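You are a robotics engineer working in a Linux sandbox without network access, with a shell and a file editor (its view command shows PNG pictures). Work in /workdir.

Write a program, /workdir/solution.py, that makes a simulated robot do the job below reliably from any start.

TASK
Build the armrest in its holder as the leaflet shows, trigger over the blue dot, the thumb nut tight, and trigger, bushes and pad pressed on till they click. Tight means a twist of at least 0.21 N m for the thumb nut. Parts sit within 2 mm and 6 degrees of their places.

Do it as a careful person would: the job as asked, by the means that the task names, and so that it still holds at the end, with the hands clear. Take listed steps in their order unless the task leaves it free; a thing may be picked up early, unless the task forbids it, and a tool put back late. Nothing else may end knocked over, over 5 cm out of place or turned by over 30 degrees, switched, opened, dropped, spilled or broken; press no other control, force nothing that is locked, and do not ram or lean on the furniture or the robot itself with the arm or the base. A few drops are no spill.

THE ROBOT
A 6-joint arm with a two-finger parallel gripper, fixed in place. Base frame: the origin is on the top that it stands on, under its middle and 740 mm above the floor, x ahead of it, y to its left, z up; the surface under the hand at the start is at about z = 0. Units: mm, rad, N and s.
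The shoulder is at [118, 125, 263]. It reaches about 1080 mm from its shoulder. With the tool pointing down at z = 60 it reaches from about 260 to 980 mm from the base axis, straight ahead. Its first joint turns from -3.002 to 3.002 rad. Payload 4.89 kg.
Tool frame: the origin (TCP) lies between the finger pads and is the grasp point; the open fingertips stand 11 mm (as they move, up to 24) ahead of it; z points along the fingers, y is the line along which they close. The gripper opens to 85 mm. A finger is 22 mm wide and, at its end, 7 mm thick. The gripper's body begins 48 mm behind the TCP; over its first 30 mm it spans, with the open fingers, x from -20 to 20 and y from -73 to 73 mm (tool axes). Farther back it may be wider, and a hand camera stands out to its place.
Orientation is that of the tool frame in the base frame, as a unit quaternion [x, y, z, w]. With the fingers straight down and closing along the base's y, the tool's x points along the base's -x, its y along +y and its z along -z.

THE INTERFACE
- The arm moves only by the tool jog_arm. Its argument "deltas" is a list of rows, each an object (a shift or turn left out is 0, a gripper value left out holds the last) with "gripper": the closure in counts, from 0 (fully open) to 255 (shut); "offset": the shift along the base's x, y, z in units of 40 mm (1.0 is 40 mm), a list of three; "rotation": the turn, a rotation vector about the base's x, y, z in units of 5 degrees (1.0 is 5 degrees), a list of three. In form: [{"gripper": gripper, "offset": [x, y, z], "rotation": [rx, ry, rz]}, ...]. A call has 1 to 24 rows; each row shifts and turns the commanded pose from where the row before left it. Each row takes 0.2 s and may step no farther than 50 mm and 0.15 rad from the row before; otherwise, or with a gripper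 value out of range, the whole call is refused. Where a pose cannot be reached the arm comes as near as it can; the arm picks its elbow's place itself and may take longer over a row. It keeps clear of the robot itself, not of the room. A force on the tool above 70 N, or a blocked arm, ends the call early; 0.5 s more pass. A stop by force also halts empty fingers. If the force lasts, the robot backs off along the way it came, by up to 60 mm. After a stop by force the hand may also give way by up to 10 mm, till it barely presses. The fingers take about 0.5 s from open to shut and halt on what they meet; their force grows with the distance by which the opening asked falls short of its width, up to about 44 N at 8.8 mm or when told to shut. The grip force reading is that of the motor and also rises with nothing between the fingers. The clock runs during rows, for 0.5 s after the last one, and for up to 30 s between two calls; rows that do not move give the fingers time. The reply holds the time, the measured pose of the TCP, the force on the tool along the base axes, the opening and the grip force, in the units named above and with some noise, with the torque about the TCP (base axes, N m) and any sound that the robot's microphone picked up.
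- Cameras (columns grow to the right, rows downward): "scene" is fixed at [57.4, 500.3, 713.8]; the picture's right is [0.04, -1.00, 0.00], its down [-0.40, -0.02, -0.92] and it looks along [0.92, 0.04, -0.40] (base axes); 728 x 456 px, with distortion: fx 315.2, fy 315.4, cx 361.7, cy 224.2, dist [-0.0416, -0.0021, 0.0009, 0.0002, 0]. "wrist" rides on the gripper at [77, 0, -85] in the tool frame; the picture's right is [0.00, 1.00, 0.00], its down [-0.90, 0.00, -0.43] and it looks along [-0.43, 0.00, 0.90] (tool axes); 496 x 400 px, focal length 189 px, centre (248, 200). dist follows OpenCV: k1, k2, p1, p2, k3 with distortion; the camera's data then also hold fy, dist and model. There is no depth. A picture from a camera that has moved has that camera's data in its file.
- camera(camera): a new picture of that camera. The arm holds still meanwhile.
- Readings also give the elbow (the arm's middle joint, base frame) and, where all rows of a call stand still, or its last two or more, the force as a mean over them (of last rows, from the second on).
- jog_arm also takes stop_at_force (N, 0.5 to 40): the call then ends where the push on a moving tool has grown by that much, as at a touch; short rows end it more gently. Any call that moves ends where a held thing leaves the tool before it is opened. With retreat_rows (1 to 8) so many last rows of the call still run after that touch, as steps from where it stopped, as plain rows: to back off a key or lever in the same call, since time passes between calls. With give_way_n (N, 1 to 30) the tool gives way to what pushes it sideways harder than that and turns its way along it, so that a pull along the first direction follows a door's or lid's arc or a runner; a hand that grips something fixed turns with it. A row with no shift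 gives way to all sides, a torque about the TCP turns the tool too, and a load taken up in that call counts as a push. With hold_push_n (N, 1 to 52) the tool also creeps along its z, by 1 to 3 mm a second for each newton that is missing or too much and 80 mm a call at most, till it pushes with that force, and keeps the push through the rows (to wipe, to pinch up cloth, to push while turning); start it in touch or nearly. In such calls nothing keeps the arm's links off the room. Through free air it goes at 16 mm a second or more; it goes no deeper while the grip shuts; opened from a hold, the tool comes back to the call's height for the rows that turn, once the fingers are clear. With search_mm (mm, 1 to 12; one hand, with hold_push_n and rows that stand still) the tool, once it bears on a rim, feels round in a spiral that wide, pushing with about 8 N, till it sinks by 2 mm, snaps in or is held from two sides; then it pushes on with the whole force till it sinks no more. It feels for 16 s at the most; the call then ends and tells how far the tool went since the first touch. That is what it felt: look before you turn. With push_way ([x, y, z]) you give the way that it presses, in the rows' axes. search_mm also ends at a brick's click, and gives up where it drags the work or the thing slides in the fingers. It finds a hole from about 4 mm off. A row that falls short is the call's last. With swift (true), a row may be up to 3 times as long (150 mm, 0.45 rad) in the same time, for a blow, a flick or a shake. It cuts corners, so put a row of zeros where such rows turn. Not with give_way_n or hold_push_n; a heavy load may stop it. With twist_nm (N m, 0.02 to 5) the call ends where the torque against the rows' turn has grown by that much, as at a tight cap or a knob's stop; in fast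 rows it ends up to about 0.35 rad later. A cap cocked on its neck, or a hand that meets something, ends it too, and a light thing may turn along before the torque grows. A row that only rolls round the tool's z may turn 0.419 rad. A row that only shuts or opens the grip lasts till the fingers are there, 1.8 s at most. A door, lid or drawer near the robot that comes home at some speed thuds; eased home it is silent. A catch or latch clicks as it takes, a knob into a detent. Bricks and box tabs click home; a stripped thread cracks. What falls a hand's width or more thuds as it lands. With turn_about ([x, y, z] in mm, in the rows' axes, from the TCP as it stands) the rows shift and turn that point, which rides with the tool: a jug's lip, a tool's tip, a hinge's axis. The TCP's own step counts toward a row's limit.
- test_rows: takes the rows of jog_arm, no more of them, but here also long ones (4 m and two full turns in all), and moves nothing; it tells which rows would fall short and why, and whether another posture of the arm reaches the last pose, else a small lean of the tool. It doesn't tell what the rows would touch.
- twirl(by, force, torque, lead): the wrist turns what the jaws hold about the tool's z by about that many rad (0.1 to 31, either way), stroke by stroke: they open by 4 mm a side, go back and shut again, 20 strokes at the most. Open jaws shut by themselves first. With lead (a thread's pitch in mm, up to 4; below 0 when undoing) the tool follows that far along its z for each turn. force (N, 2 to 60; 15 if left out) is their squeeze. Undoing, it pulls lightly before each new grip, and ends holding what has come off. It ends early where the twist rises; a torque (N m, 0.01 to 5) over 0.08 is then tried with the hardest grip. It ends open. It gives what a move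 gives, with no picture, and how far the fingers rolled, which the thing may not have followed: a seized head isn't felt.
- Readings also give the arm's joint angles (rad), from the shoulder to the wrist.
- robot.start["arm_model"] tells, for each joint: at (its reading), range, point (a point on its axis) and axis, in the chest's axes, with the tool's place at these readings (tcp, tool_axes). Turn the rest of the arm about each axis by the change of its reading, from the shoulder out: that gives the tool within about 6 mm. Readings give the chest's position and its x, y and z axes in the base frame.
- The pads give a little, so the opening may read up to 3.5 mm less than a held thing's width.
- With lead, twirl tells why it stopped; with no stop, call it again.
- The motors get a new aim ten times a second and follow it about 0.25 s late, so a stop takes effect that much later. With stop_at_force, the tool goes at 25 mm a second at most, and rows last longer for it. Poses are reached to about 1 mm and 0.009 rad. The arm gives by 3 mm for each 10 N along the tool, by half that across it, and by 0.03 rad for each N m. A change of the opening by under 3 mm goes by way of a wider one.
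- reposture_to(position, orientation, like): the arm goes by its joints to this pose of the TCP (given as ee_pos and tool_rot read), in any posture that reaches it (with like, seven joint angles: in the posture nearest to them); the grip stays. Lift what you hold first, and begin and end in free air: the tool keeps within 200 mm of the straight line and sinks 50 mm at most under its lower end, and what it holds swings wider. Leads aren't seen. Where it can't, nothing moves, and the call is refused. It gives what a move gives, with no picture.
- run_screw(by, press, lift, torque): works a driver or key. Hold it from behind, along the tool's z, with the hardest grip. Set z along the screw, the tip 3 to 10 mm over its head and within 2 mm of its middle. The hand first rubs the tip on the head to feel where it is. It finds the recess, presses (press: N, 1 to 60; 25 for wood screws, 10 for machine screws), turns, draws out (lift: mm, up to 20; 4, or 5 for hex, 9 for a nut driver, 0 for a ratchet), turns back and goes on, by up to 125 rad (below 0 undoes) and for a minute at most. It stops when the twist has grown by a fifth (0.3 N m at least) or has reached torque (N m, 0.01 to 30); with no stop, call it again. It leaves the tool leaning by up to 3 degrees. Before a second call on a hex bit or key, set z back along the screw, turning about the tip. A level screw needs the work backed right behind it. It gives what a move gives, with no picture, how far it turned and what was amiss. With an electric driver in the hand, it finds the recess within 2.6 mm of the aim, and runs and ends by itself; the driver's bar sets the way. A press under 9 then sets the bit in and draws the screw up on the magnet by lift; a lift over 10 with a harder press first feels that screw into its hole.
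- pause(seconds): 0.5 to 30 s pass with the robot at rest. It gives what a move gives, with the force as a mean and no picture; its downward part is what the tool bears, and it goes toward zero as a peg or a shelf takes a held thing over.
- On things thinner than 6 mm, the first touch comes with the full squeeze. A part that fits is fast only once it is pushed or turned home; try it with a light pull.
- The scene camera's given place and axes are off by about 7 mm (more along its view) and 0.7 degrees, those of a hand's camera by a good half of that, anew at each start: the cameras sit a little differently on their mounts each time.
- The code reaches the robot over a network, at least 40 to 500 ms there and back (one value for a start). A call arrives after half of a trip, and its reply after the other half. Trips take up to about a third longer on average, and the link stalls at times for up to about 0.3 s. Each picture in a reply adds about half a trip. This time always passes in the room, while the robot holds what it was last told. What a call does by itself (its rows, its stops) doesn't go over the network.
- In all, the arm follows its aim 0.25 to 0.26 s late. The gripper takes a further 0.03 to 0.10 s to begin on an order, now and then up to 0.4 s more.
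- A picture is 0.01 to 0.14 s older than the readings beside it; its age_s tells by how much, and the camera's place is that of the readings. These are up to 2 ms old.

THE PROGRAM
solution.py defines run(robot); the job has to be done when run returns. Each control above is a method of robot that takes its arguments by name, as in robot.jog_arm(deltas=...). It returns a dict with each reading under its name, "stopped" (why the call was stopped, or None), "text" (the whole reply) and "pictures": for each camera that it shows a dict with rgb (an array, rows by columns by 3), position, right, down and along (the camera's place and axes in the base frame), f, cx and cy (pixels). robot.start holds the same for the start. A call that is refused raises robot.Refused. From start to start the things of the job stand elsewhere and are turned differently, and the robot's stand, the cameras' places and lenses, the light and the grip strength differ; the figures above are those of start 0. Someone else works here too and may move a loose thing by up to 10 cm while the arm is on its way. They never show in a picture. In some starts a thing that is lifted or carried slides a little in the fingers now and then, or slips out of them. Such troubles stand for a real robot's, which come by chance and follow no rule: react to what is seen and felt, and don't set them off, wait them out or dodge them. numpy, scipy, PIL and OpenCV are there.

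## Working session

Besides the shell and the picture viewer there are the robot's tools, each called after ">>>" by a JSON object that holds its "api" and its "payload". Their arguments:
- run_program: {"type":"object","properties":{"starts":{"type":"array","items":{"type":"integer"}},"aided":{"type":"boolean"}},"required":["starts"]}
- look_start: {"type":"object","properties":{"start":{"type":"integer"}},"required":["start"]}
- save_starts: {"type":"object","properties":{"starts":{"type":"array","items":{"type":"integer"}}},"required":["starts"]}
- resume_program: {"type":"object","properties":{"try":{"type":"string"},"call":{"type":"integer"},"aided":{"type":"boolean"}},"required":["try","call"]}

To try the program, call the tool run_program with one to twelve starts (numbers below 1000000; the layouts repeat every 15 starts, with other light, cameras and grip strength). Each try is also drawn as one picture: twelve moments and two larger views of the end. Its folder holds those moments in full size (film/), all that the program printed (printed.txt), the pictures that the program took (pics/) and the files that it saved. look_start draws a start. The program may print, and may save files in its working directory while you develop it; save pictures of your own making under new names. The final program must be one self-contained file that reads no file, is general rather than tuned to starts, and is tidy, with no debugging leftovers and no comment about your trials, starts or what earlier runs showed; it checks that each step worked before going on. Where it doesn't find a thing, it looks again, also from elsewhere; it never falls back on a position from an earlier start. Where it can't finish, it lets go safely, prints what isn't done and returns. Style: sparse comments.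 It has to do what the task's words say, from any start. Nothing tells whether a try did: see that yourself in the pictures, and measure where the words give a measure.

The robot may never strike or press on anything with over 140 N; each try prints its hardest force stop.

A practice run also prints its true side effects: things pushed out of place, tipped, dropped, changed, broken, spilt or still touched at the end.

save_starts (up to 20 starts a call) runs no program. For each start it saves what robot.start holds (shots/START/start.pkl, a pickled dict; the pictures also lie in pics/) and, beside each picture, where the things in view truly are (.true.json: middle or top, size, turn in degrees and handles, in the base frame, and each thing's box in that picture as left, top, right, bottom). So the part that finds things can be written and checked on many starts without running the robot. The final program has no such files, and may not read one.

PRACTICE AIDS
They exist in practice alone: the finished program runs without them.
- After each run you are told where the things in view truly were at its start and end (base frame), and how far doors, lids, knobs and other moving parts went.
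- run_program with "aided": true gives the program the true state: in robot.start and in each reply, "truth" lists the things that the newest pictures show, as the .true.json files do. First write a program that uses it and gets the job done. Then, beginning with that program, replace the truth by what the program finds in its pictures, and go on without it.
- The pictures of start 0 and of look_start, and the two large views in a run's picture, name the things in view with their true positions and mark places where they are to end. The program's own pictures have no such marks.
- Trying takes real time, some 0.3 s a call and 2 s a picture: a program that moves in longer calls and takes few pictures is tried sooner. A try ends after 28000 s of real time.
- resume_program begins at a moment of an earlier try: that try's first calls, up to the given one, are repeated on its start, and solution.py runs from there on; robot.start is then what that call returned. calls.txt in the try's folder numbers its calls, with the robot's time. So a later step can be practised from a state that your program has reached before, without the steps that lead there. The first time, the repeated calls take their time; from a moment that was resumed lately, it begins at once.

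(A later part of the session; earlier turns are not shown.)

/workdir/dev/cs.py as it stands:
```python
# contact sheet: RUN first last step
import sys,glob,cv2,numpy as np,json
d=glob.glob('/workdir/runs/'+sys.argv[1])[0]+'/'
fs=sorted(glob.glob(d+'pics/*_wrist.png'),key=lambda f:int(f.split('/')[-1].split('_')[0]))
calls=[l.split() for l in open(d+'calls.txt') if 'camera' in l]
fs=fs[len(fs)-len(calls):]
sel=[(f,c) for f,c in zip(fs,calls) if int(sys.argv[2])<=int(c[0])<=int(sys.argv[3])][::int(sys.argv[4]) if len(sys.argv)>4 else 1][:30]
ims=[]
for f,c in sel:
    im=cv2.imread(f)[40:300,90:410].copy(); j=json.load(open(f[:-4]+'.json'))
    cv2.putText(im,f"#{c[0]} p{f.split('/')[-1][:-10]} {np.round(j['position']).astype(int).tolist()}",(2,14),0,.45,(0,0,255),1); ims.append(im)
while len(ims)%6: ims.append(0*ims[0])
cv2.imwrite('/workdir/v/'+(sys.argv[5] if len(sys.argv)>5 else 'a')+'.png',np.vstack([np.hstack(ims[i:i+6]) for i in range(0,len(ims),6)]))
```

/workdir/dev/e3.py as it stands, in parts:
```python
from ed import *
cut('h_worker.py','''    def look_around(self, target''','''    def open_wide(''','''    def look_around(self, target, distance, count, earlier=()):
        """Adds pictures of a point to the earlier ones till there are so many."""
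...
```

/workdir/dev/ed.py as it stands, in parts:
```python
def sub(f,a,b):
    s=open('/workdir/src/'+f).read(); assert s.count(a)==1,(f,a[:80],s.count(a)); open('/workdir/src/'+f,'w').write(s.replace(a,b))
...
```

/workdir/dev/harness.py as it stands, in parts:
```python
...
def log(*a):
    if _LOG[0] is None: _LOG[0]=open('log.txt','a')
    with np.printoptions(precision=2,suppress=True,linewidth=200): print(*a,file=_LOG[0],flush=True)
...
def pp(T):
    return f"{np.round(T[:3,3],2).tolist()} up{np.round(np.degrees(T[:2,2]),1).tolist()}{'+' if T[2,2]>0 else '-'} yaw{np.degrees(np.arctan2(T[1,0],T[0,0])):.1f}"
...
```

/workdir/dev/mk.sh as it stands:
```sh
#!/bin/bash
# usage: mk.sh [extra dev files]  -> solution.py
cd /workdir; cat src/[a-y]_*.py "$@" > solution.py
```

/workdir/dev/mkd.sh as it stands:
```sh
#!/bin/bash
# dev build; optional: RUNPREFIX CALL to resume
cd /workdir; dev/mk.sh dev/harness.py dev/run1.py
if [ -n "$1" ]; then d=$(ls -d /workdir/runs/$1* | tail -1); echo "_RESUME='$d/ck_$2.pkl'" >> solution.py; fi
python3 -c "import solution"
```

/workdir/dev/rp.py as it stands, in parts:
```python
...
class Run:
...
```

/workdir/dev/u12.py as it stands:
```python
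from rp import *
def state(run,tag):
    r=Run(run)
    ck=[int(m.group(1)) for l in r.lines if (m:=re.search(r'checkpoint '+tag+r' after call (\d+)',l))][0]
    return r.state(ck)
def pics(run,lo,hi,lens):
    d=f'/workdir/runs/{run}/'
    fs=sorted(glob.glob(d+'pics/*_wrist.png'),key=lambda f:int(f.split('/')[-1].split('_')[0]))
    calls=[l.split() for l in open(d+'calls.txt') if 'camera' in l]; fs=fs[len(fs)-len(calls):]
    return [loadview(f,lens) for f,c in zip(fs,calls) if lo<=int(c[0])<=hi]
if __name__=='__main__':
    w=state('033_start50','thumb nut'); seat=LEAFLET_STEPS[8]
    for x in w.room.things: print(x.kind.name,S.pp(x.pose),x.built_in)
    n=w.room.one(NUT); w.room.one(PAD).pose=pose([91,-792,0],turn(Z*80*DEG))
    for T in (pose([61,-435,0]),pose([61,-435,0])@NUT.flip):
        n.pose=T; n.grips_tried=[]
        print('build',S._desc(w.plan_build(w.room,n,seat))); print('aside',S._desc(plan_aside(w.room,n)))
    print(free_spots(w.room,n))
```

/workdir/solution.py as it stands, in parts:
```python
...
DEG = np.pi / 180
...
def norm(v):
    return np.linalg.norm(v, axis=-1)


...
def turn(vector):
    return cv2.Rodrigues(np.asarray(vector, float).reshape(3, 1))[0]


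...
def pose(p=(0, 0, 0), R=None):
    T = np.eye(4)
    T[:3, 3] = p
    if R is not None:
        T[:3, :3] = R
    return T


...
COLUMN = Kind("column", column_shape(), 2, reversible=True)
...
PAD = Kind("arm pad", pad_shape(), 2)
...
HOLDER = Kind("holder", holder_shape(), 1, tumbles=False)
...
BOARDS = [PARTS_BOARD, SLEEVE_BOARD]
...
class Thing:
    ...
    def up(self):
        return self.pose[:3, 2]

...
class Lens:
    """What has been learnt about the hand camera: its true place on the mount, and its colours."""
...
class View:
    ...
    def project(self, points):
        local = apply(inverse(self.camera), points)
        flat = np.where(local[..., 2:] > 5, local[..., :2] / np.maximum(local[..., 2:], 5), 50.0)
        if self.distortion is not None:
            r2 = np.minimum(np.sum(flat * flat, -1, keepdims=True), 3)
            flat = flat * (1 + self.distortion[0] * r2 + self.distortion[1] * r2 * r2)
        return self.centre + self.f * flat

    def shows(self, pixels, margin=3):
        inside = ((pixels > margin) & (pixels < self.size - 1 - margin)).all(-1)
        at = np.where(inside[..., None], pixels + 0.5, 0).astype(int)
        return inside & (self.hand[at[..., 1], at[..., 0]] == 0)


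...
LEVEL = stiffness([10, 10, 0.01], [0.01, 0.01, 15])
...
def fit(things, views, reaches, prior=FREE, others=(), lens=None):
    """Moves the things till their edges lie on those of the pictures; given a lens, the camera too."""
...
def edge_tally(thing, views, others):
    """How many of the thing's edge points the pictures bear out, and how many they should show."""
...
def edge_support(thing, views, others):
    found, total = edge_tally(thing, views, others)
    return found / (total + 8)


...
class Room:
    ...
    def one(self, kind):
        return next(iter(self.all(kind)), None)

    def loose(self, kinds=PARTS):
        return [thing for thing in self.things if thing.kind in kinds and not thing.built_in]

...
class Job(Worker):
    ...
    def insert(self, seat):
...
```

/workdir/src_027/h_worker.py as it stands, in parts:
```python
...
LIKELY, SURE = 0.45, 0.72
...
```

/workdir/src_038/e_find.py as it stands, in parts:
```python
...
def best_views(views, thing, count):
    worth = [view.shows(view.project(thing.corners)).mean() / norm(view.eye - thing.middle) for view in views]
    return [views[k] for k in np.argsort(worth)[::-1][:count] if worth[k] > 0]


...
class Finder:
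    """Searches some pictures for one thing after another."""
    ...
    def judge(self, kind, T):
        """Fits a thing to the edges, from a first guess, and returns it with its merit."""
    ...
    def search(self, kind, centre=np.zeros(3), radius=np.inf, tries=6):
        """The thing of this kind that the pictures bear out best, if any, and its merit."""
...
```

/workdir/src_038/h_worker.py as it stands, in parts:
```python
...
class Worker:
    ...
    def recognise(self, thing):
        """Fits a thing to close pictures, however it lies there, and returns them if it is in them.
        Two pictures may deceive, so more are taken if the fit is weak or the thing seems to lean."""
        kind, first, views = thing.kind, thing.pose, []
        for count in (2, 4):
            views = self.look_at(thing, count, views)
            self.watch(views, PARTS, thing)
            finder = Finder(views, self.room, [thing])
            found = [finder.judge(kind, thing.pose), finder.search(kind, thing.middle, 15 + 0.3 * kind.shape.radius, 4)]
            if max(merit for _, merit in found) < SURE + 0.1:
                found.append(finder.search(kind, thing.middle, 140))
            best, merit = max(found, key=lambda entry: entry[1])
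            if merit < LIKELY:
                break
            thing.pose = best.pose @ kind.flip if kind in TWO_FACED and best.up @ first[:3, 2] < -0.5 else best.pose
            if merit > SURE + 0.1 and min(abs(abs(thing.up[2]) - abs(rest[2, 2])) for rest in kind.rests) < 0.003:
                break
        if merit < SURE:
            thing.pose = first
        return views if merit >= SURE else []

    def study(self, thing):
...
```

```bash
cd /workdir; sed -n 1,259p src/d_vision.py
```

```text
# ---------------------------------------------------------------- pictures and edge fitting

COLOURS = ["table", "wood", "brass", "orange", "blue", "black", "dark", "steel", "white"]


class Lens:
    """What has been learnt about the hand camera: its true place on the mount, and its colours."""

    def __init__(self):
        self.correction = np.eye(4)
        self.table_tint = None


def relative_tints(rgb, free, lens):
    """Greenness, warmth and brightness of each pixel on a log scale, less those of the green table."""
    red, green, blue = np.moveaxis(np.log(rgb + 4), -1, 0)
    tints = np.stack([green - (red + blue) / 2, red - blue, (red + green + blue) / 3], -1)
    some = tints[::2, ::2][free[::2, ::2]]
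    some = some[(some[:, 0] > 0.075) & (np.abs(some[:, 1]) < 0.3) & (some[:, 2] > 4.2)]
    tint = lens.table_tint
    if tint is None:
        counts, greens, warms = np.histogram2d(some[:, 0], some[:, 1], (20, 30), [(0.07, 0.27), (-0.3, 0.3)])
        i, j = np.unravel_index(ndimage.gaussian_filter(counts, 1).argmax(), counts.shape)
        tint = np.array([greens[i] + 0.005, warms[j] + 0.01, 5.1])
    alike = some[(np.abs(some[:, :2] - tint[:2]) < [0.03, 0.07]).all(1)]
    if len(alike) > 1500:
        tint = lens.table_tint = np.append(np.median(alike[:, :2], 0), np.percentile(alike[:, 2], 65))
    return (tints - tint).astype(np.float32)


def colours_of(tints):
    """Each pixel's index in COLOURS."""
    green, warm, bright = np.moveaxis(tints, -1, 0)
    yellow = green - 0.2 * warm
    tests = {"blue": (warm < -0.3) & (bright > -1.6), "black": bright < -1.6,
             "brass": (warm > 0.15) & (green > 0.02) & (yellow > -0.085), "orange": (warm > 0.6) & (yellow < -0.225),
             "wood": warm > 0.24, "dark": (bright < -0.75) & (green < -0.04), "table": green > -0.04,
             "white": (bright > 0.1) & (warm > 0.035), "steel": True}
    return np.select(list(tests.values()), [COLOURS.index(name) for name in tests]).astype(np.uint8)


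def is_table(tints):
    green, warm, bright = np.moveaxis(tints, -1, 0)
    return (np.abs(green) < 0.04) & (np.abs(warm) < 0.11) & (bright > -0.7) & (bright < 0.45)


class View:
    def __init__(self, picture, lens, width):
        self.rgb, self.f, self.lens = picture["rgb"], picture["f"], lens
        self.centre = np.array([picture["cx"], picture["cy"]]) - 0.5
        self.size = np.array(self.rgb.shape[1::-1])
        axes = np.column_stack([picture["right"], picture["down"], picture["along"]])
        self.stated = pose(picture["position"], Rotation.from_matrix(axes).as_matrix())
        self.distortion = picture.get("dist")
        self.smooth = cv2.GaussianBlur(self.rgb.astype(np.float32), (0, 0), 0.6)
        self.hand = np.zeros(self.rgb.shape[:2], np.uint8)
        if width is not None:
            self.cover_hand(width)
        tints = relative_tints(self.smooth, self.hand == 0, lens)
        self.colours, self.green = colours_of(tints), is_table(tints)
        self.dim, self.warm = tints[..., 2] < -0.6, tints[..., 1] > 0.4

    @property
    def camera(self):
        return self.stated @ self.lens.correction

    @property
    def eye(self):
        return self.camera[:3, 3]

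    @property
    def tool(self):
        return self.stated @ inverse(CAMERA_MOUNT)

    def cover_hand(self, width):
        for corners in hand_outlines(width):
            pixels = np.clip(self.project(apply(self.tool, corners)), -2000, 2000)
            cv2.fillConvexPoly(self.hand, cv2.convexHull(np.round(pixels).astype(np.int32)), 1)
        calibrated = self.lens.correction[:3, 3].any()
        self.hand = cv2.dilate(self.hand, np.ones((5, 5) if calibrated else (21, 21), np.uint8))

    def project(self, points):
        local = apply(inverse(self.camera), points)
        flat = np.where(local[..., 2:] > 5, local[..., :2] / np.maximum(local[..., 2:], 5), 50.0)
        if self.distortion is not None:
            r2 = np.minimum(np.sum(flat * flat, -1, keepdims=True), 3)
            flat = flat * (1 + self.distortion[0] * r2 + self.distortion[1] * r2 * r2)
        return self.centre + self.f * flat

    def shows(self, pixels, margin=3):
        inside = ((pixels > margin) & (pixels < self.size - 1 - margin)).all(-1)
        at = np.where(inside[..., None], pixels + 0.5, 0).astype(int)
        return inside & (self.hand[at[..., 1], at[..., 0]] == 0)


def sample(image, pixels):
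    grid = pixels.reshape(-1, pixels.shape[-2], 2).astype(np.float32)
    values = cv2.remap(image, grid, None, cv2.INTER_LINEAR, borderMode=cv2.BORDER_REPLICATE)
    return values.reshape(pixels.shape[:-1] + image.shape[2:])


def in_front(thing, view, others):
    """Those of the other things that may hide some of this one."""
    eye, ray = view.eye, thing.middle - view.eye
    found = []
    for other in others:
        t = np.clip((other.middle - eye) @ ray / (ray @ ray), 0, 1)
        if other is not thing and norm(eye + t * ray - other.middle) < other.shape.radius + thing.shape.radius:
            found.append(other)
    return found


def edge_points(thing, view, others):
    """The thing's edge points that the picture should show, by index and by place."""
    eye = view.eye
    index = thing.shape.visible_edges(apply(inverse(thing.pose), eye))
    points = apply(thing.pose, thing.shape.points[index])
    seen = view.shows(view.project(points))
    for other in in_front(thing, view, others) if seen.any() else []:
        seen[seen] = ~other.hides(points[seen], eye)
    return index[seen], points[seen]


def find_edges(thing, view, points, index, reach):
    """Looks across each model edge for an edge in the picture: its place, normal and strength."""
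    pixels = view.project(points)
    along = unit(view.project(points + 0.5 * thing.shape.tangents[index] @ thing.pose[:3, :3].T) - pixels)
    across = along[:, ::-1] * [1, -1]
    steps = np.arange(-reach - 1, reach + 1.01, 0.5)
    line = pixels[:, None] + steps[:, None] * across[:, None]
    profile = sum(sample(view.smooth, line + k * along[:, None]) for k in (-1, 0, 1)) / 3
    slope = norm(profile[:, 2:] - profile[:, :-2]) / np.sqrt(profile.mean((1, 2)) + 10)[:, None]
    before, middle, after, steps = slope[:, :-2], slope[:, 1:-1], slope[:, 2:], steps[2:-2]
    merit = np.minimum(middle, 2.5) * np.exp(-0.5 * (steps / (0.6 * reach)) ** 2)
    merit *= (middle >= after) & (middle > before)
    best = np.arange(len(pixels)), merit.argmax(1)
    a, b, c = before[best], middle[best], after[best]
    offset = steps[best[1]] + np.clip(0.25 * (a - c) / np.minimum(a - 2 * b + c, -1e-6), -0.25, 0.25)
    return pixels + offset[:, None] * across, across, np.clip(b / 1.3 - 0.2, 0, 1) * (merit[best] > 0)


class Match:
    """Edges of one thing as found in one picture."""

    def __init__(self, thing, view, others, reach):
        self.thing, self.view = thing, view
        self.index, points = edge_points(thing, view, others)
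        self.count = len(points)
        if self.count:
            self.pixels, self.normals, self.strength = find_edges(thing, view, points, self.index, reach)
            self.share = thing.shape.weights[self.index]

    def misfit(self):
        """Pixel errors, and their slopes by a move of the thing and by one of the camera."""
        points, camera = apply(self.thing.pose, self.thing.shape.points[self.index]), self.view.camera
        local = apply(inverse(camera), points)
        errors = np.sum((self.pixels - self.view.project(points)) * self.normals, 1)
        depth = np.maximum(local[:, 2:], 5)
        pull = np.column_stack([self.normals, -np.sum(self.normals * local[:, :2] / depth, 1)]) * self.view.f / depth
        world = pull @ camera[:3, :3].T
        return (errors, np.hstack([world, np.cross(points - self.thing.middle, world)]),
                -np.hstack([pull, np.cross(local, pull)]))


def stiffness(shifts, turns, axes=np.eye(3)):
    """How firmly a fit keeps to its first guess, from spreads in mm and degrees about these axes."""
    K = np.zeros((6, 6))
    K[:3, :3] = axes @ np.diag(1 / np.square(shifts)) @ axes.T
    K[3:, 3:] = axes @ np.diag(1 / np.square(np.array(turns) * DEG)) @ axes.T
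    return K


FREE = stiffness([10, 10, 10], [15, 15, 15])
UNTILTED = stiffness([10, 10, 10], [0.01, 0.01, 15])
LEVEL = stiffness([10, 10, 0.01], [0.01, 0.01, 15])
FLOORS = np.array([0, HOLDER_PLATE_TOP, BOARD_TOP, PEG_TOP])


def fit(things, views, reaches, prior=FREE, others=(), lens=None):
    """Moves the things till their edges lie on those of the pictures; given a lens, the camera too."""
    first = [(thing.middle, thing.pose[:3, :3]) for thing in things]
    size = 6 * len(things) + 6
    for reach in reaches:
        matches = [[Match(thing, view, others, reach) for view in views] for thing in things]
        for _ in range(2):
            H, g = np.zeros((size, size)), np.zeros(size)
            H[-6:, -6:] = stiffness([2, 2, 2], [0.3, 0.3, 0.3]) * (1 if lens else 1e12)
            for i, thing in enumerate(things):
                own = np.r_[6 * i:6 * i + 6]
                both = np.r_[own, size - 6:size]
                H[np.ix_(own, own)] += prior
                g[own] -= prior @ np.r_[thing.middle - first[i][0], turn_of(thing.pose[:3, :3] @ first[i][1].T)]
                for match in (m for m in matches[i] if m.count):
                    errors, by_thing, by_camera = match.misfit()
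                    J = np.hstack([by_thing, by_camera])
                    weights = match.strength * match.share / (1 + (errors / (0.25 * reach)) ** 2)
                    H[np.ix_(both, both)] += J.T @ (J * weights[:, None])
                    g[both] += J.T @ (errors * weights)
            step = np.linalg.solve(H, g).reshape(-1, 6)
            for thing, change in zip(things, step):
                thing.pose = shifted(turned(thing.pose, change[3:], thing.middle), change[:3])
            if lens:
                lens.correction = lens.correction @ pose(step[-1, :3], turn(step[-1, 3:]))


def edge_tally(thing, views, others):
    """How many of the thing's edge points the pictures bear out, and how many they should show."""
    found = total = 0.0
    for match in (Match(thing, view, others, 2.5) for view in views):
        if match.count:
            found += np.sum(match.share * match.strength * np.exp(-0.5 * (match.misfit()[0] / 0.7) ** 2))
            total += match.share.sum()
    return found, total


def edge_support(thing, views, others):
    found, total = edge_tally(thing, views, others)
    return found / (total + 8)


def likeliest(thing, poses, views, others):
    """Gives the thing that one of the poses which accounts for the most edges."""
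    surplus = []
    for thing.pose in poses:
        found, total = edge_tally(thing, views, others)
        surplus.append(found - 0.3 * total)
    thing.pose = poses[np.argmax(surplus)]


def laid_flat(kind, T):
    """The nearest pose in which a thing could lie on a level floor, and the height of that floor."""
    twin, rest = max(itertools.product(kind.twins, kind.rests),
                     key=lambda pair: round((T @ pair[0])[2, :3] @ pair[1][2, :3], 6))
    T = T @ twin
    if kind.symmetry == 0 and abs(rest[2, 2]) < 0.99:
        T = T @ pose(R=turn(Z * (np.arctan2(T[2, 1], T[2, 0]) - np.arctan2(rest[2, 1], rest[2, 0]))))
    T = turned(T, turn_of(turn_between(T[:3, :3] @ rest[2, :3], Z)), apply(T, kind.shape.middle))
    return T, T[2, 3] - rest[2, 3]


def fit_lying(thing, views, reaches, others, doubt=0.04):
    """Fits a loose thing and returns the support. It is taken to lie flat unless a tilt fits clearly better."""
    first, kind = thing.pose, thing.kind
    fit([thing], views, reaches, FREE, others)
    found = [(edge_support(thing, views, others) - doubt, thing.pose)]
    for T in (thing.pose, first):
        thing.pose = laid_flat(kind, T)[0]
        fit([thing], views, reaches[-3:], UNTILTED, others)
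        gaps = FLOORS - laid_flat(kind, thing.pose)[1]
        if np.abs(gaps).min() < 3:
            thing.pose = shifted(thing.pose, Z * gaps[np.abs(gaps).argmin()])
            fit([thing], views, reaches[-1:], LEVEL, others)
        found.append((edge_support(thing, views, others), thing.pose))
        if found[-1][0] > max(0.5, found[0][0]):
            break
    support, thing.pose = max(found, key=lambda entry: entry[0])
    return support
```

```bash
cd /workdir; sed -n 400,480p src/e_find.py; grep -n "LIKENESS =" -A14 src/e_find.py; grep -n "^LIKELY\|SURE =" src/*.py; cd dev; ./mkd.sh; cp final_038.py ../solution_keep.py; cat > u17.py <<'E'
from u12 import *
import glob
run=sorted(glob.glob('/workdir/runs/03[0-3]_start*'))
run=[r for r in run if int(r.split('start')[-1])%15==12][-1]; print(run)
w=Run(run.split('/')[-1]).state(0); room=w.room; lens=Lens()
V=pics('038_start132',3,37,lens)
fit([room.one(HOLDER)]+room.loose(BOARDS),V,(10,8,6,4,3,2,2),LEVEL,room.things,lens)
for t in room.things: print(t.kind.name,S.pp(t.pose))
room.one(PAD).pose=pose([535,457,0],turn(Z*20*DEG))
c=room.one(COLUMN); T0=c.pose.copy()
for lo,hi in [(3,28),(99,101),(99,105),(108,114),(117,121),(124,136)]:
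    W=pics('038_start132',lo,hi,lens); F=Finder(W,room,[c])
    t,m=F.judge(COLUMN,T0); t2,m2=F.search(COLUMN,c.middle,140)
    print(lo,hi,len(W),'judge',S.pp(t.pose),round(m,2),'support',round(edge_support(t,best_views(W,t,6),room.things),2),'search',t2 and S.pp(t2.pose),round(m2,2),flush=True)
E
timeout 100 python3 u17.py; python3 cs.py ../runs/038_start132 99 121 1 >/dev/null 2>&1; cp final_038.py ../solution.py; rm ../solution_keep.py
```

```text
            support = edge_support(thing, near, self.known)
        over = Thing(kind, thing.pose @ kind.flip)
        if kind in SLABS + [PLUNGER] and support > 0.25:
            other = fit_lying(over, near, reaches[-2:], self.known)
            lead = ball_vote(over, near, self.known) - ball_vote(thing, near, self.known) if kind is PLUNGER else 0
            likeliest(thing, [thing.pose, over.pose] if abs(lead) < 0.7 else [(over if lead > 0 else thing).pose], near,
                      self.known)
            support = max(support, other)
        if kind in TWO_FACED and over.up[2] > 0.5:
            thing = over
        T = thing.pose
        colour = Probe(kind, T).score(self.evidence(kind.colour), T[None, :3, 3], T[:3, :3])[0]
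        if any(other.kind in ALIKE_GROUND.get(kind, []) and other.distance(apply(T, kind.shape.points)).min() < 3
               for other in self.known):
            colour = max(colour, 0.5)
        return thing, 0.5 * colour + support + 0.08 * (thing.up[2] > 0.9) - self.unlikely(thing)

    def best_of(self, kind, rough, tries, slanted=False):
        found, tried = [(None, 0.0)], []
        for score, T, probe in rough:
            middle = apply(T, kind.shape.middle)
            if len(tried) >= tries or score < rough[0][0] - 0.45:
                break
            if any(norm(middle - other) < 0.5 * kind.shape.radius and angle_between(T[2, :3], R[2]) < 0.3
                   and (kind.symmetry == 0 or angle_between(T[0, :3], R[0]) < 0.6) for other, R in tried):
                continue
            tried.append((middle, T[:3, :3]))
            T = polish(kind, T, probe, self.evidence(kind.colour), slanted)
            found += [self.judge(kind, guess) for guess in ([T, T @ HALF_TURN] if kind in TWO_WAY else [T])]
        return max(found, key=lambda entry: entry[1])

    def search(self, kind, centre=np.zeros(3), radius=np.inf, tries=6):
        """The thing of this kind that the pictures bear out best, if any, and its merit."""
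        evidence = self.evidence(kind.colour)
        found = [self.best_of(kind, rough_poses(kind, evidence, self.room, centre, radius), tries)]
        thing, merit = found[0]
        if kind in PARTS and 0.2 < merit < SURE + 0.1:
            found.append(self.shaken(*self.best_of(kind, slanted_poses(kind, evidence, thing.middle), 10, True)))
        if kind in ALIKE_GROUND and merit < SURE + 0.2:
            found += self.by_edges(kind, centre, radius)
        return max(found, key=lambda entry: entry[1])

    def by_edges(self, kind, centre, radius):
        """The best fits, with their merits, of a steel part whose colour does not stand out."""
        pictures = {view: Edges(view, self.known) for view in self.views}
        found = []
        for base in (thing for thing in self.known if thing.kind in ALIKE_GROUND[kind]):
            poses = wedged_poses(base) if kind is COLUMN else perched_poses(base, self.known, centre, radius)
            poses = poses[norm(poses[:, :2, 3] - centre[:2]) < radius]
            found += self.best_by_edges(kind, poses, [pictures[view] for view in best_views(self.views, base, 4)])
        if kind is COLUMN:
            poses = column_poses_along(straight_edges(pictures.values(), centre, radius))
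            found += self.best_by_edges(kind, poses, pictures.values())
        return found

    def best_by_edges(self, kind, poses, pictures):
        if not (len(poses) and pictures):
            return []
        scores, found = sum(edges.scores(kind.shape, poses) for edges in pictures), []
        middles = spread(poses, kind.shape.middle[None])[:, 0]
        for _ in range(6):
            best = scores.argmax()
            found.append(self.judge(kind, poses[best]))
            alike = norm(np.cross(poses[:, :3, 2], poses[best, :3, 2])) * kind.shape.radius < 4
            scores[alike & (norm(middles - middles[best]) < 4)] = -np.inf
        return found

    def shaken(self, thing, merit):
        """Fits again from random places near the best one so far, since a fit may catch on the wrong edges."""
        rng = np.random.default_rng(0)
        for _ in range(16):
            if not 0.35 < merit < SURE + 0.15:
                break
            shift, rotation = rng.normal(0, [[0.04 * thing.shape.radius], [6 * DEG]], (2, 3))
            trial = Thing(thing.kind, shifted(turned(thing.pose, rotation, thing.middle), shift))
            near = best_views(self.views, trial, 4)
            fit([trial], near, [1.5 * reaches_for(trial, near)[0]] * 2, FREE, self.known)
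            thing, merit = max((thing, merit), self.judge(thing.kind, trial.pose), key=lambda entry: entry[1])
        return thing, merit
64:LIKENESS = {
65-    "wood": [-1, 1, 0, 0.5, 0, 0, 0, -0.2, -0.2],
66-    "brass": [-0.4, -0.15, 1, -0.6, -0.6, -0.1, -0.2, -0.1, 0],
67-    "orange": [-1, -0.5, -1, 1, -1, -0.3, -0.5, -1, -1],
68-    "blue": [-1, -1, -1, -1, 1, -0.3, -0.5, -0.3, -1],
69-    "black": [-1, -1, -1, -1, -0.5, 1, 1, -0.2, -1],
70-    "steel": [-1, -0.7, -0.3, -0.3, -0.3, -0.2, 0.3, 1, 0.7],
71-    "white": [-1, -0.7, -1, -1, -1, -1, -1, 0.2, 1],
72-    "tin": [-1, -1, -1, -1, 1, 0, 0.3, 1, 1],
73-    "paper": [-1, -0.5, 0, 0, 0, 0.5, 0.8, 1, 1],
74-}
75-
76-
77-def silhouette(view, thing):
78-    mask = np.zeros(view.hand.shape, np.uint8)
src/e_find.py:55:LIKELY, SURE = 0.45, 0.72
/workdir/runs/033_start87
parts board [583.95, 88.52, 0.0] up[-0.0, -0.0]+ yaw177.9
sleeve board [1066.47, 164.77, -0.0] up[0.0, 0.0]+ yaw-176.4
leaflet [716.17, -145.31, 0.0] up[0.0, 0.0]+ yaw-179.6
carton [1248.24, -180.46, 0.0] up[-0.0, -0.0]+ yaw-176.3
grease tin [368.15, -181.14, 0.0] up[0.0, 0.0]+ yaw93.5
arm pad [1037.32, 309.67, 7.12] up[-0.6, 8.3]+ yaw-163.4
sleeve [822.29, 110.32, 0.0] up[0.0, 0.0]+ yaw-124.4
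holder [810.34, 209.21, -0.0] up[-0.0, 0.0]+ yaw0.1
swivel plate [659.47, 268.28, -0.2] up[-0.0, 0.0]+ yaw120.4
column [1096.28, 166.31, 12.0] up[0.0, -0.0]+ yaw-95.0
glide ring [495.49, 172.93, 23.8] up[0.0, -0.0]+ yaw88.9
pad bush [492.78, 296.54, -0.2] up[0.0, 0.0]+ yaw108.9
pad bush [503.53, 224.79, -0.2] up[-0.0, 0.0]+ yaw79.6
thumb nut [896.01, 84.34, -0.2] up[-0.0, 0.0]+ yaw81.5
trigger [610.65, 138.68, 11.7] up[-0.0, 0.0]+ yaw179.7
ball plunger [789.63, -0.78, -0.3] up[-0.0, 0.0]+ yaw96.7
ball plunger [553.3, -21.15, 11.7] up[-0.0, -0.0]+ yaw104.3
washer [673.09, 91.1, 23.8] up[-0.0, -0.0]+ yaw88.5
3 28 13 judge [1097.32, 165.47, 12.0] up[0.0, -0.0]+ yaw-96.5 0.9 support 0.44 search [1097.31, 165.47, 12.0] up[0.0, -0.0]+ yaw-96.5 0.9
99 101 2 judge [1097.29, 165.29, 12.0] up[0.0, 0.0]+ yaw-96.4 0.91 support 0.6 search [1097.3, 165.29, 12.0] up[0.0, 0.0]+ yaw-96.4 0.91
99 105 4 judge [1097.54, 165.67, 12.0] up[0.0, 0.0]+ yaw-96.3 0.87 support 0.54 search [1097.53, 165.67, 12.0] up[0.0, 0.0]+ yaw83.7 0.87
108 114 4 judge [1097.44, 165.24, 12.0] up[0.0, -0.0]+ yaw-94.7 0.74 support 0.44 search [1097.44, 165.24, 12.0] up[0.0, -0.0]+ yaw85.3 0.75
117 121 3 judge [1096.29, 166.31, 12.0] up[-0.0, 0.0]+ yaw-95.0 0.08 support 0.0 search [1118.86, 29.29, 0.0] up[0.0, 0.0]+ yaw98.7 0.08
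124 136 7 judge [1097.44, 165.21, 12.0] up[0.0, -0.0]+ yaw-96.0 0.89 support 0.49 search [1097.41, 165.22, 12.0] up[0.0, -0.0]+ yaw84.5 0.89
```

View /workdir/v/a.png

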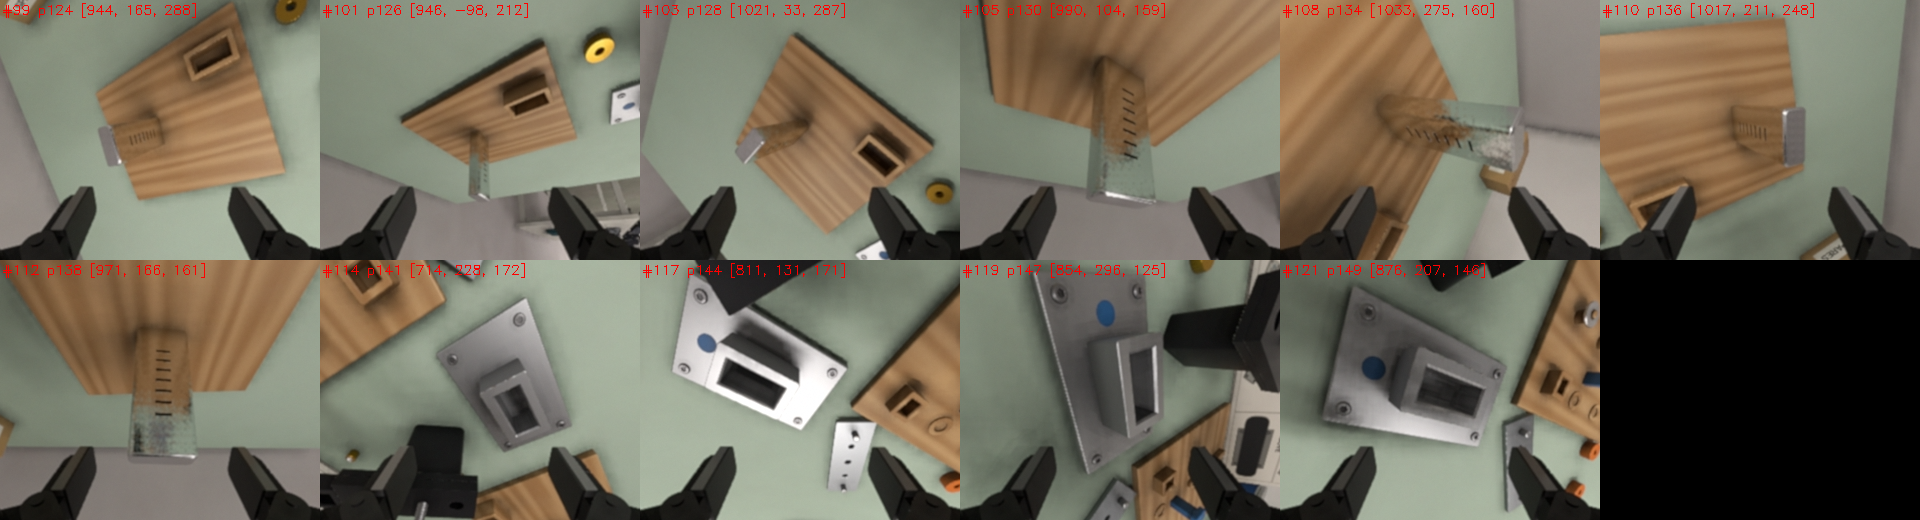

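```bash
cd /workdir/dev; sed -n 50,63p ../src/e_find.py; grep -n "ALIKE_GROUND =" ../src/*.py; ./mkd.sh; cat > u18.py <<'E'
from u12 import *
w=Run('033_start87').state(0); room=w.room; lens=Lens()
V=pics('038_start132',3,37,lens)
fit([room.one(HOLDER)]+room.loose(BOARDS),V,(10,8,6,4,3,2,2),LEVEL,room.things,lens)
room.one(PAD).pose=pose([535,457,0],turn(Z*20*DEG))
c=room.one(COLUMN); T0=pose([1097.3,165.3,12],turn(Z*-96*DEG))
calls=[int(l.split()[0]) for l in open('/workdir/runs/038_start132/calls.txt') if 'camera' in l]
A=dict(zip(calls,pics('038_start132',0,9999,lens)))
close=[k for k in calls if k>85 and norm(A[k].eye-[1097,165,72])<230 and A[k].shows(A[k].project(np.array([[1097,165,72.]])))[0]]
print(close)
def ev(ks):
    W=[A[k] for k in ks]; F=Finder(W,room,[c]); t,m=F.judge(COLUMN,T0); s=edge_support(t,W,room.things)
    print(ks,S.pp(t.pose),'merit',round(m,2),'support',round(s,2),'colour',round(2*(m-s-0.08),2),'tally',np.round(edge_tally(t,W,room.things)),flush=True)
for ks in [(94,96),(105,108),(105,108,110,112),(94,),(96,),(105,),(108,),(110,),(112,)]: ev(ks)
E
timeout 100 python3 u18.py; python3 cs.py ../runs/038_start132 88 112 1 >/dev/null 2>&1; cp final_038.py ../solution.py
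```

```text
            if not floor and (edge - SHOULDER) @ out > 200:
                planes.append([*-out, edge @ out + 15])
        return np.array(planes).reshape(-1, 4)


LIKELY, SURE = 0.45, 0.72

# Things whose outline and colour don't tell which way round they stand.
TWO_WAY = [HOLDER, PARTS_BOARD, SLEEVE_BOARD]

# Steel parts that may come to rest on other steel, where only edges tell them apart.
ALIKE_GROUND = {WASHER: [PLATE, HOLDER], COLUMN: [HOLDER]}

# How far a pixel of each of COLOURS speaks for a thing of some material.
../src/e_find.py:61:ALIKE_GROUND = {WASHER: [PLATE, HOLDER], COLUMN: [HOLDER]}
[88, 91, 94, 96, 105, 108, 110, 112, 124, 132, 136, 139, 142, 144, 187, 190, 193, 195, 220, 223, 226, 228, 245, 250, 252, 255, 257, 259, 300, 303, 305, 307, 324, 327, 329, 331, 365, 368, 370, 372, 420, 422, 424, 427, 465, 468, 470, 472, 487, 490, 492, 494, 542, 545, 548, 550]
(94, 96) [1097.85, 165.78, 12.0] up[0.0, -0.0]+ yaw-95.9 merit 0.81 support 0.47 colour 0.52 tally [ 95. 197.]
(105, 108) [1096.99, 165.28, 12.55] up[0.1, 0.2]+ yaw-94.9 merit 0.59 support 0.43 colour 0.17 tally [ 79. 175.]
(105, 108, 110, 112) [1097.44, 165.35, 12.0] up[0.0, -0.0]+ yaw-94.8 merit 0.7 support 0.41 colour 0.42 tally [149. 357.]
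(94,) [1098.02, 166.27, 12.0] up[0.0, -0.0]+ yaw-95.4 merit 0.91 support 0.51 colour 0.65 tally [ 60. 110.]
(96,) [1097.12, 165.21, 12.69] up[0.2, 0.2]+ yaw-96.6 merit 0.65 support 0.52 colour 0.1 tally [53. 95.]
(105,) [1096.87, 165.32, 12.61] up[0.2, 0.2]+ yaw-97.0 merit 0.66 support 0.53 colour 0.1 tally [57. 99.]
(108,) [1097.22, 165.26, 12.0] up[0.0, 0.0]+ yaw-94.2 merit 0.59 support 0.28 colour 0.45 tally [25. 79.]
(110,) [1097.79, 165.15, 12.0] up[-0.0, -0.0]+ yaw-95.3 merit 0.92 support 0.55 colour 0.58 tally [ 59. 100.]
(112,) [1097.79, 165.3, 12.0] up[0.0, -0.0]+ yaw-94.7 merit 0.61 support 0.45 colour 0.17 tally [42. 86.]
```

View /workdir/v/a.png

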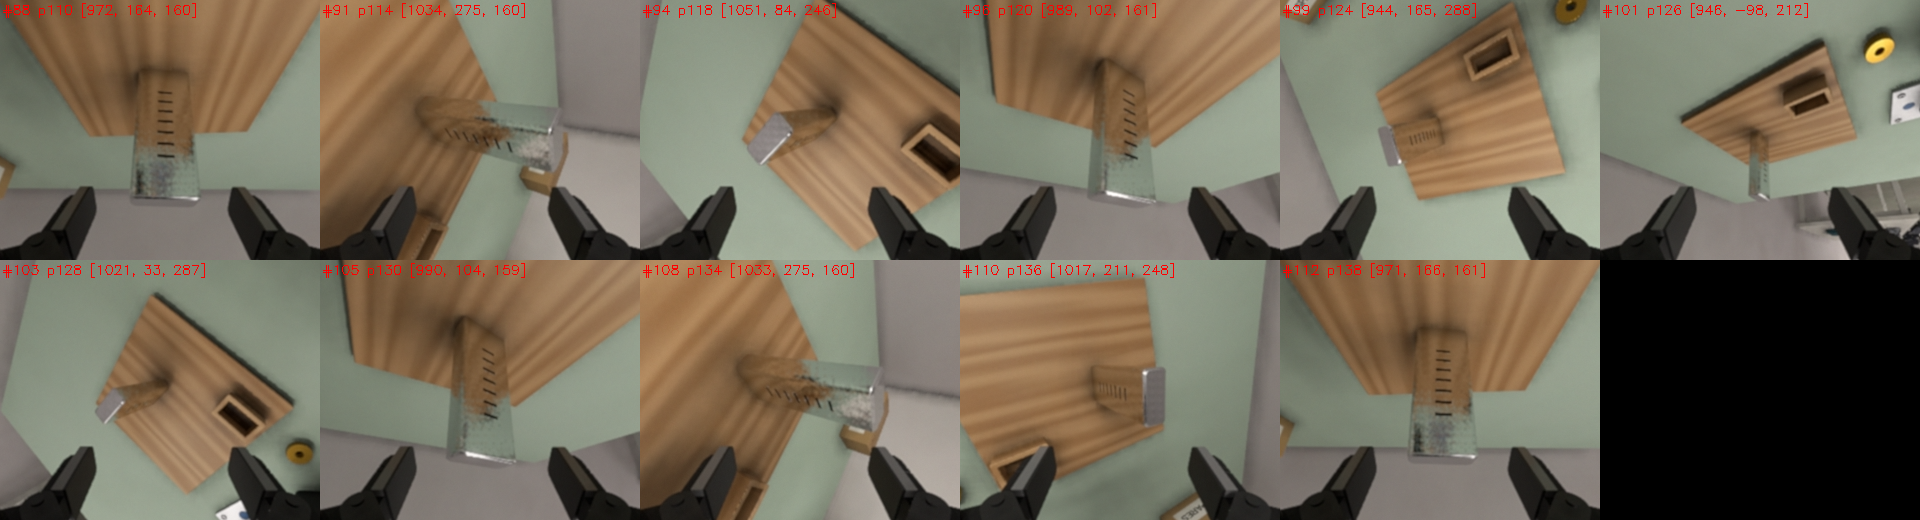

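```bash
cd /workdir/dev; python3 - <<'E'
import glob,re,numpy as np
rows=[]
for f in sorted(glob.glob('/workdir/runs/0[2-3]*/log.txt')):
    L=open(f).read().split('\n'); last=[]
    for l in L:
        m=re.search(r'< search \[<column (\[[^\]]*\]) (up\S+ \S+) yaw\S+>,([\d.]+)\]',l)
        if m: last.append((float(m[3]),m[1],m[2]))
        if re.search(r'< recognise .*<column',l):
            ok='[]' not in l.split('<column')[0]
            if last: rows.append((last[-1][0],ok,f.split('/')[-2],last[-1][1:],l.split('support')[-1]))
            last=[]
rows.sort(); print(len(rows))
for r in rows:
    if r[0]<0.83: print(r)
E
./mkd.sh; cat >> u18.py <<'E'
print()
for ks in [(88,91,94,96),(136,139,142,144),(187,190,193,195),(220,223,226,228),(250,252,255,257),(300,303,305,307),(324,327,329,331)]: ev(ks)
print('false')
for ks,p in [((114,117,119,121),[810,209,40]),((30,32,34,37),[810,209,40]),((30,32,34,37),[660,268,10]),((30,32,34,37),[820,110,40])]:
    W=[A[k] for k in ks]; t,m=Finder(W,room,[c]).search(COLUMN,np.array(p,float),140); print(ks,t and S.pp(t.pose),round(m,2),flush=True)
E
timeout 120 python3 u18.py | tail -13; cp final_038.py ../solution.py
```

```text
94
(0.0, False, '033_start52', ('[862.48, 180.1, -8.92]', 'up[0.0, 0.0]+'), ' 0.02 cpu6')
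(0.19, False, '033_start52', ('[915.87, 172.89, 2.39]', 'up[57.3, 0.2]+'), ' 0.04 cpu6')
(0.21, False, '033_start52', ('[598.97, -475.49, 12.0]', 'up[-0.0, 0.0]+'), ' 0.12 cpu11')
(0.28, True, '032_start73', ('[654.38, 377.63, 18.4]', 'up[-16.8, 54.8]+'), ' 0.74 cpu6')
(0.29, False, '033_start52', ('[753.5, 170.6, 4.62]', 'up[-0.0, -0.0]+'), ' 0.07 cpu7')
(0.31, True, '032_start73', ('[784.98, 1.11, 11.91]', 'up[-55.2, -15.3]+'), ' 0.74 cpu7')
(0.34, False, '032_start73', ('[784.23, 5.99, -5.77]', 'up[-55.3, -15.0]-'), ' 0.30 cpu12')
(0.35, False, '032_start73', ('[670.35, -37.86, 11.97]', 'up[54.3, 18.3]+'), ' 0.09 cpu16')
(0.37, True, '032_start73', ('[667.58, -30.31, -3.8]', 'up[55.3, 15.0]+'), ' 0.71 cpu7')
(0.38, False, '032_start73', ('[628.13, 458.63, 14.14]', 'up[-39.0, 42.0]+'), ' 0.08 cpu9')
(0.43, False, '032_start73', ('[591.68, 490.45, 13.98]', 'up[27.4, -50.3]-'), ' 0.12 cpu13')
(0.43, False, '033_start52', ('[958.08, 158.6, 21.04]', 'up[57.3, -0.1]+'), ' 0.06 cpu6')
(0.44, False, '032_start73', ('[673.57, -24.86, -8.13]', 'up[55.0, 16.2]+'), ' 0.14 cpu14')
(0.46, False, '032_start73', ('[863.87, 262.18, 16.16]', 'up[-11.9, -5.1]+'), ' 0.10 cpu14')
(0.47, False, '032_start73', ('[850.44, 269.05, 18.33]', 'up[-0.0, 0.0]+'), ' 0.12 cpu19')
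(0.47, False, '032_start73', ('[863.34, 255.28, 13.32]', 'up[-7.5, 11.7]+'), ' 0.09 cpu18')
(0.47, False, '033_start52', ('[509.16, -250.12, 12.0]', 'up[-0.0, -0.0]+'), ' 0.09 cpu17')
(0.48, False, '032_start73', ('[859.55, 251.89, 24.63]', 'up[2.0, 17.1]+'), ' 0.13 cpu13')
(0.48, False, '033_start52', ('[501.0, -221.53, 46.8]', 'up[-57.3, 1.2]+'), ' 0.09 cpu19')
(0.48, False, '033_start52', ('[504.82, -241.38, 10.14]', 'up[7.9, 4.8]+'), ' 0.11 cpu17')
(0.48, True, '032_start73', ('[861.81, 261.23, 17.78]', 'up[-11.2, -3.8]+'), ' 0.80 cpu11')
(0.49, False, '032_start73', ('[850.45, 268.43, 36.3]', 'up[0.0, 0.0]+'), ' 0.00 cpu9')
(0.49, False, '032_start73', ('[861.4, 265.62, 14.22]', 'up[-2.5, -16.2]+'), ' 0.08 cpu12')
(0.49, False, '032_start73', ('[865.3, 264.19, 12.79]', 'up[-12.8, -8.4]+'), ' 0.15 cpu11')
(0.49, False, '033_start52', ('[504.66, -240.62, 8.0]', 'up[-0.0, 0.0]+'), ' 0.11 cpu17')
(0.49, False, '033_start52', ('[514.52, -244.82, 17.69]', 'up[-0.0, -0.0]+'), ' 0.11 cpu20')
(0.5, False, '032_start73', ('[862.19, 255.52, 18.36]', 'up[-11.1, 9.4]+'), ' 0.10 cpu21')
(0.5, False, '033_start52', ('[514.45, -235.93, 9.9]', 'up[-6.6, -12.0]+'), ' 0.12 cpu24')
(0.51, False, '033_start52', ('[371.79, -236.93, 46.8]', 'up[56.2, 11.3]-'), ' 0.13 cpu19')
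(0.51, False, '033_start52', ('[478.64, -205.75, 30.8]', 'up[-54.7, -17.2]+'), ' 0.14 cpu16')
(0.51, False, '033_start52', ('[503.35, -240.23, 24.0]', 'up[-0.0, 0.0]+'), ' 0.13 cpu17')
(0.51, False, '033_start52', ('[507.4, -232.98, 20.52]', 'up[0.0, -0.0]+'), ' 0.12 cpu16')
(0.51, False, '033_start52', ('[511.34, -230.88, 12.0]', 'up[0.0, 0.0]+'), ' 0.15 cpu19')
(0.52, False, '033_start52', ('[359.07, -240.92, 30.8]', 'up[56.1, 11.5]+'), ' 0.11 cpu22')
(0.52, True, '032_start74', ('[1143.99, 90.24, 0.0]', 'up[-0.0, 0.0]+'), ' 0.64 cpu2')
(0.53, False, '032_start73', ('[866.81, 260.54, 10.4]', 'up[-12.4, -2.1]+'), ' 0.12 cpu14')
(0.53, False, '033_start52', ('[506.16, -240.28, 8.0]', 'up[-0.0, 0.0]+'), ' 0.19 cpu20')
(0.53, False, '033_start52', ('[508.14, -241.3, 31.83]', 'up[7.0, 15.1]+'), ' 0.14 cpu22')
(0.54, False, '033_start52', ('[510.3, -239.25, 9.47]', 'up[-7.3, 0.6]+'), ' 0.13 cpu19')
(0.55, False, '033_start52', ('[374.55, -235.76, 42.65]', 'up[56.3, 10.5]+'), ' 0.14 cpu29')
(0.56, True, '033_start105', ('[901.41, -81.35, -4.26]', 'up[-0.0, -0.0]+'), ' 0.67 cpu11')
(0.58, False, '033_start52', ('[492.68, -216.24, 55.51]', 'up[-54.3, -9.8]-'), ' 0.11 cpu24')
(0.59, False, '033_start52', ('[491.69, -212.7, 54.87]', 'up[-55.7, -11.4]-'), ' 0.10 cpu19')
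(0.6, False, '032_start73', ('[654.31, 377.47, 12.17]', 'up[-18.6, 53.2]+'), ' 0.08 cpu8')
(0.65, True, '032_start73', ('[633.43, 426.14, 24.67]', 'up[47.0, -19.7]+'), ' 0.80 cpu14')
(0.66, False, '032_start72', ('[1096.72, 166.92, 12.0]', 'up[0.0, 0.0]+'), ' 0.43 cpu10')
(0.72, False, '032_start72', ('[1096.63, 167.02, 12.0]', 'up[0.0, -0.0]+'), ' 0.52 cpu6')
(0.72, True, '032_start72', ('[1096.6, 166.95, 12.0]', 'up[0.0, -0.0]+'), ' 0.53 cpu6')
(0.73, True, '032_start72', ('[1096.56, 166.94, 12.0]', 'up[-0.0, 0.0]+'), ' 0.54 cpu7')
(0.75, True, '032_start72', ('[1096.49, 167.07, 12.0]', 'up[-0.0, 0.0]+'), ' 0.56 cpu6')
(0.8, True, '033_start85', ('[1087.75, 96.34, 12.0]', 'up[0.0, -0.0]+'), ' 0.55 cpu2')
(0.82, True, '033_start92', ('[766.8, 51.91, 10.4]', 'up[57.2, -2.7]-'), ' 0.68 cpu4')

(88, 91, 94, 96) [1097.02, 165.2, 12.49] up[0.3, 0.1]+ yaw-95.5 merit 0.66 support 0.45 colour 0.26 tally [170. 370.]
(136, 139, 142, 144) [1097.41, 165.29, 12.0] up[0.0, 0.0]+ yaw-95.0 merit 0.71 support 0.42 colour 0.42 tally [156. 364.]
(187, 190, 193, 195) [1097.43, 165.44, 12.0] up[0.0, -0.0]+ yaw-95.0 merit 0.68 support 0.38 colour 0.43 tally [142. 365.]
(220, 223, 226, 228) [1097.44, 165.38, 12.0] up[0.0, -0.0]+ yaw-95.4 merit 0.69 support 0.41 colour 0.41 tally [153. 365.]
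(250, 252, 255, 257) [1097.5, 165.4, 12.0] up[0.0, -0.0]+ yaw-95.3 merit 0.79 support 0.41 colour 0.59 tally [151. 358.]
(300, 303, 305, 307) [1097.37, 165.4, 12.0] up[0.0, -0.0]+ yaw-94.9 merit 0.72 support 0.43 colour 0.41 tally [158. 358.]
(324, 327, 329, 331) [1097.44, 165.18, 12.0] up[0.0, -0.0]+ yaw-94.7 merit 0.69 support 0.41 colour 0.4 tally [149. 357.]
false
(114, 117, 119, 121) [810.53, 206.3, 25.1] up[1.2, 9.2]+ yaw-2.3 0.48
(30, 32, 34, 37) [814.69, 202.62, 24.0] up[-0.0, -0.0]+ yaw-1.1 0.46
(30, 32, 34, 37) None 0.0
(30, 32, 34, 37) [814.69, 202.62, 24.0] up[-0.0, -0.0]+ yaw-1.1 0.46
```

```bash
cd /workdir/dev; python3 - <<'E'
import sys; sys.path.insert(0,'/workdir/dev')
from ed import *
sub('h_worker.py','''        if merit < SURE:
            thing.pose = first
        return views if merit >= SURE else []
''','''        mirroring = kind is COLUMN and abs(thing.up[2]) > 0.99
        if merit < SURE - 0.12 * mirroring:
            thing.pose, views = first, []
        return views
''')
sub('h_worker.py','''        Two pictures may deceive, so more are taken if the fit is weak or the thing seems to lean."""''','''        Two pictures may deceive, so more are taken if the fit is weak or the thing seems to lean.
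        Less is asked of a standing column, whose sides mirror the ground."""''')
E
./mk.sh; cd ..; diff dev/final_038.py solution.py; python3 -c "import solution; print(solution.run)"; awk 'length>120' solution.py | wc -l
```

```text
2117c2117,2118
<         Two pictures may deceive, so more are taken if the fit is weak or the thing seems to lean."""
---
>         Two pictures may deceive, so more are taken if the fit is weak or the thing seems to lean.
>         Less is asked of a standing column, whose sides mirror the ground."""
2132,2134c2133,2136
<         if merit < SURE:
<             thing.pose = first
<         return views if merit >= SURE else []
---
>         mirroring = kind is COLUMN and abs(thing.up[2]) > 0.99
>         if merit < SURE - 0.12 * mirroring:
>             thing.pose, views = first, []
>         return views
<function run at 0x7f54af0e3420>
0
```

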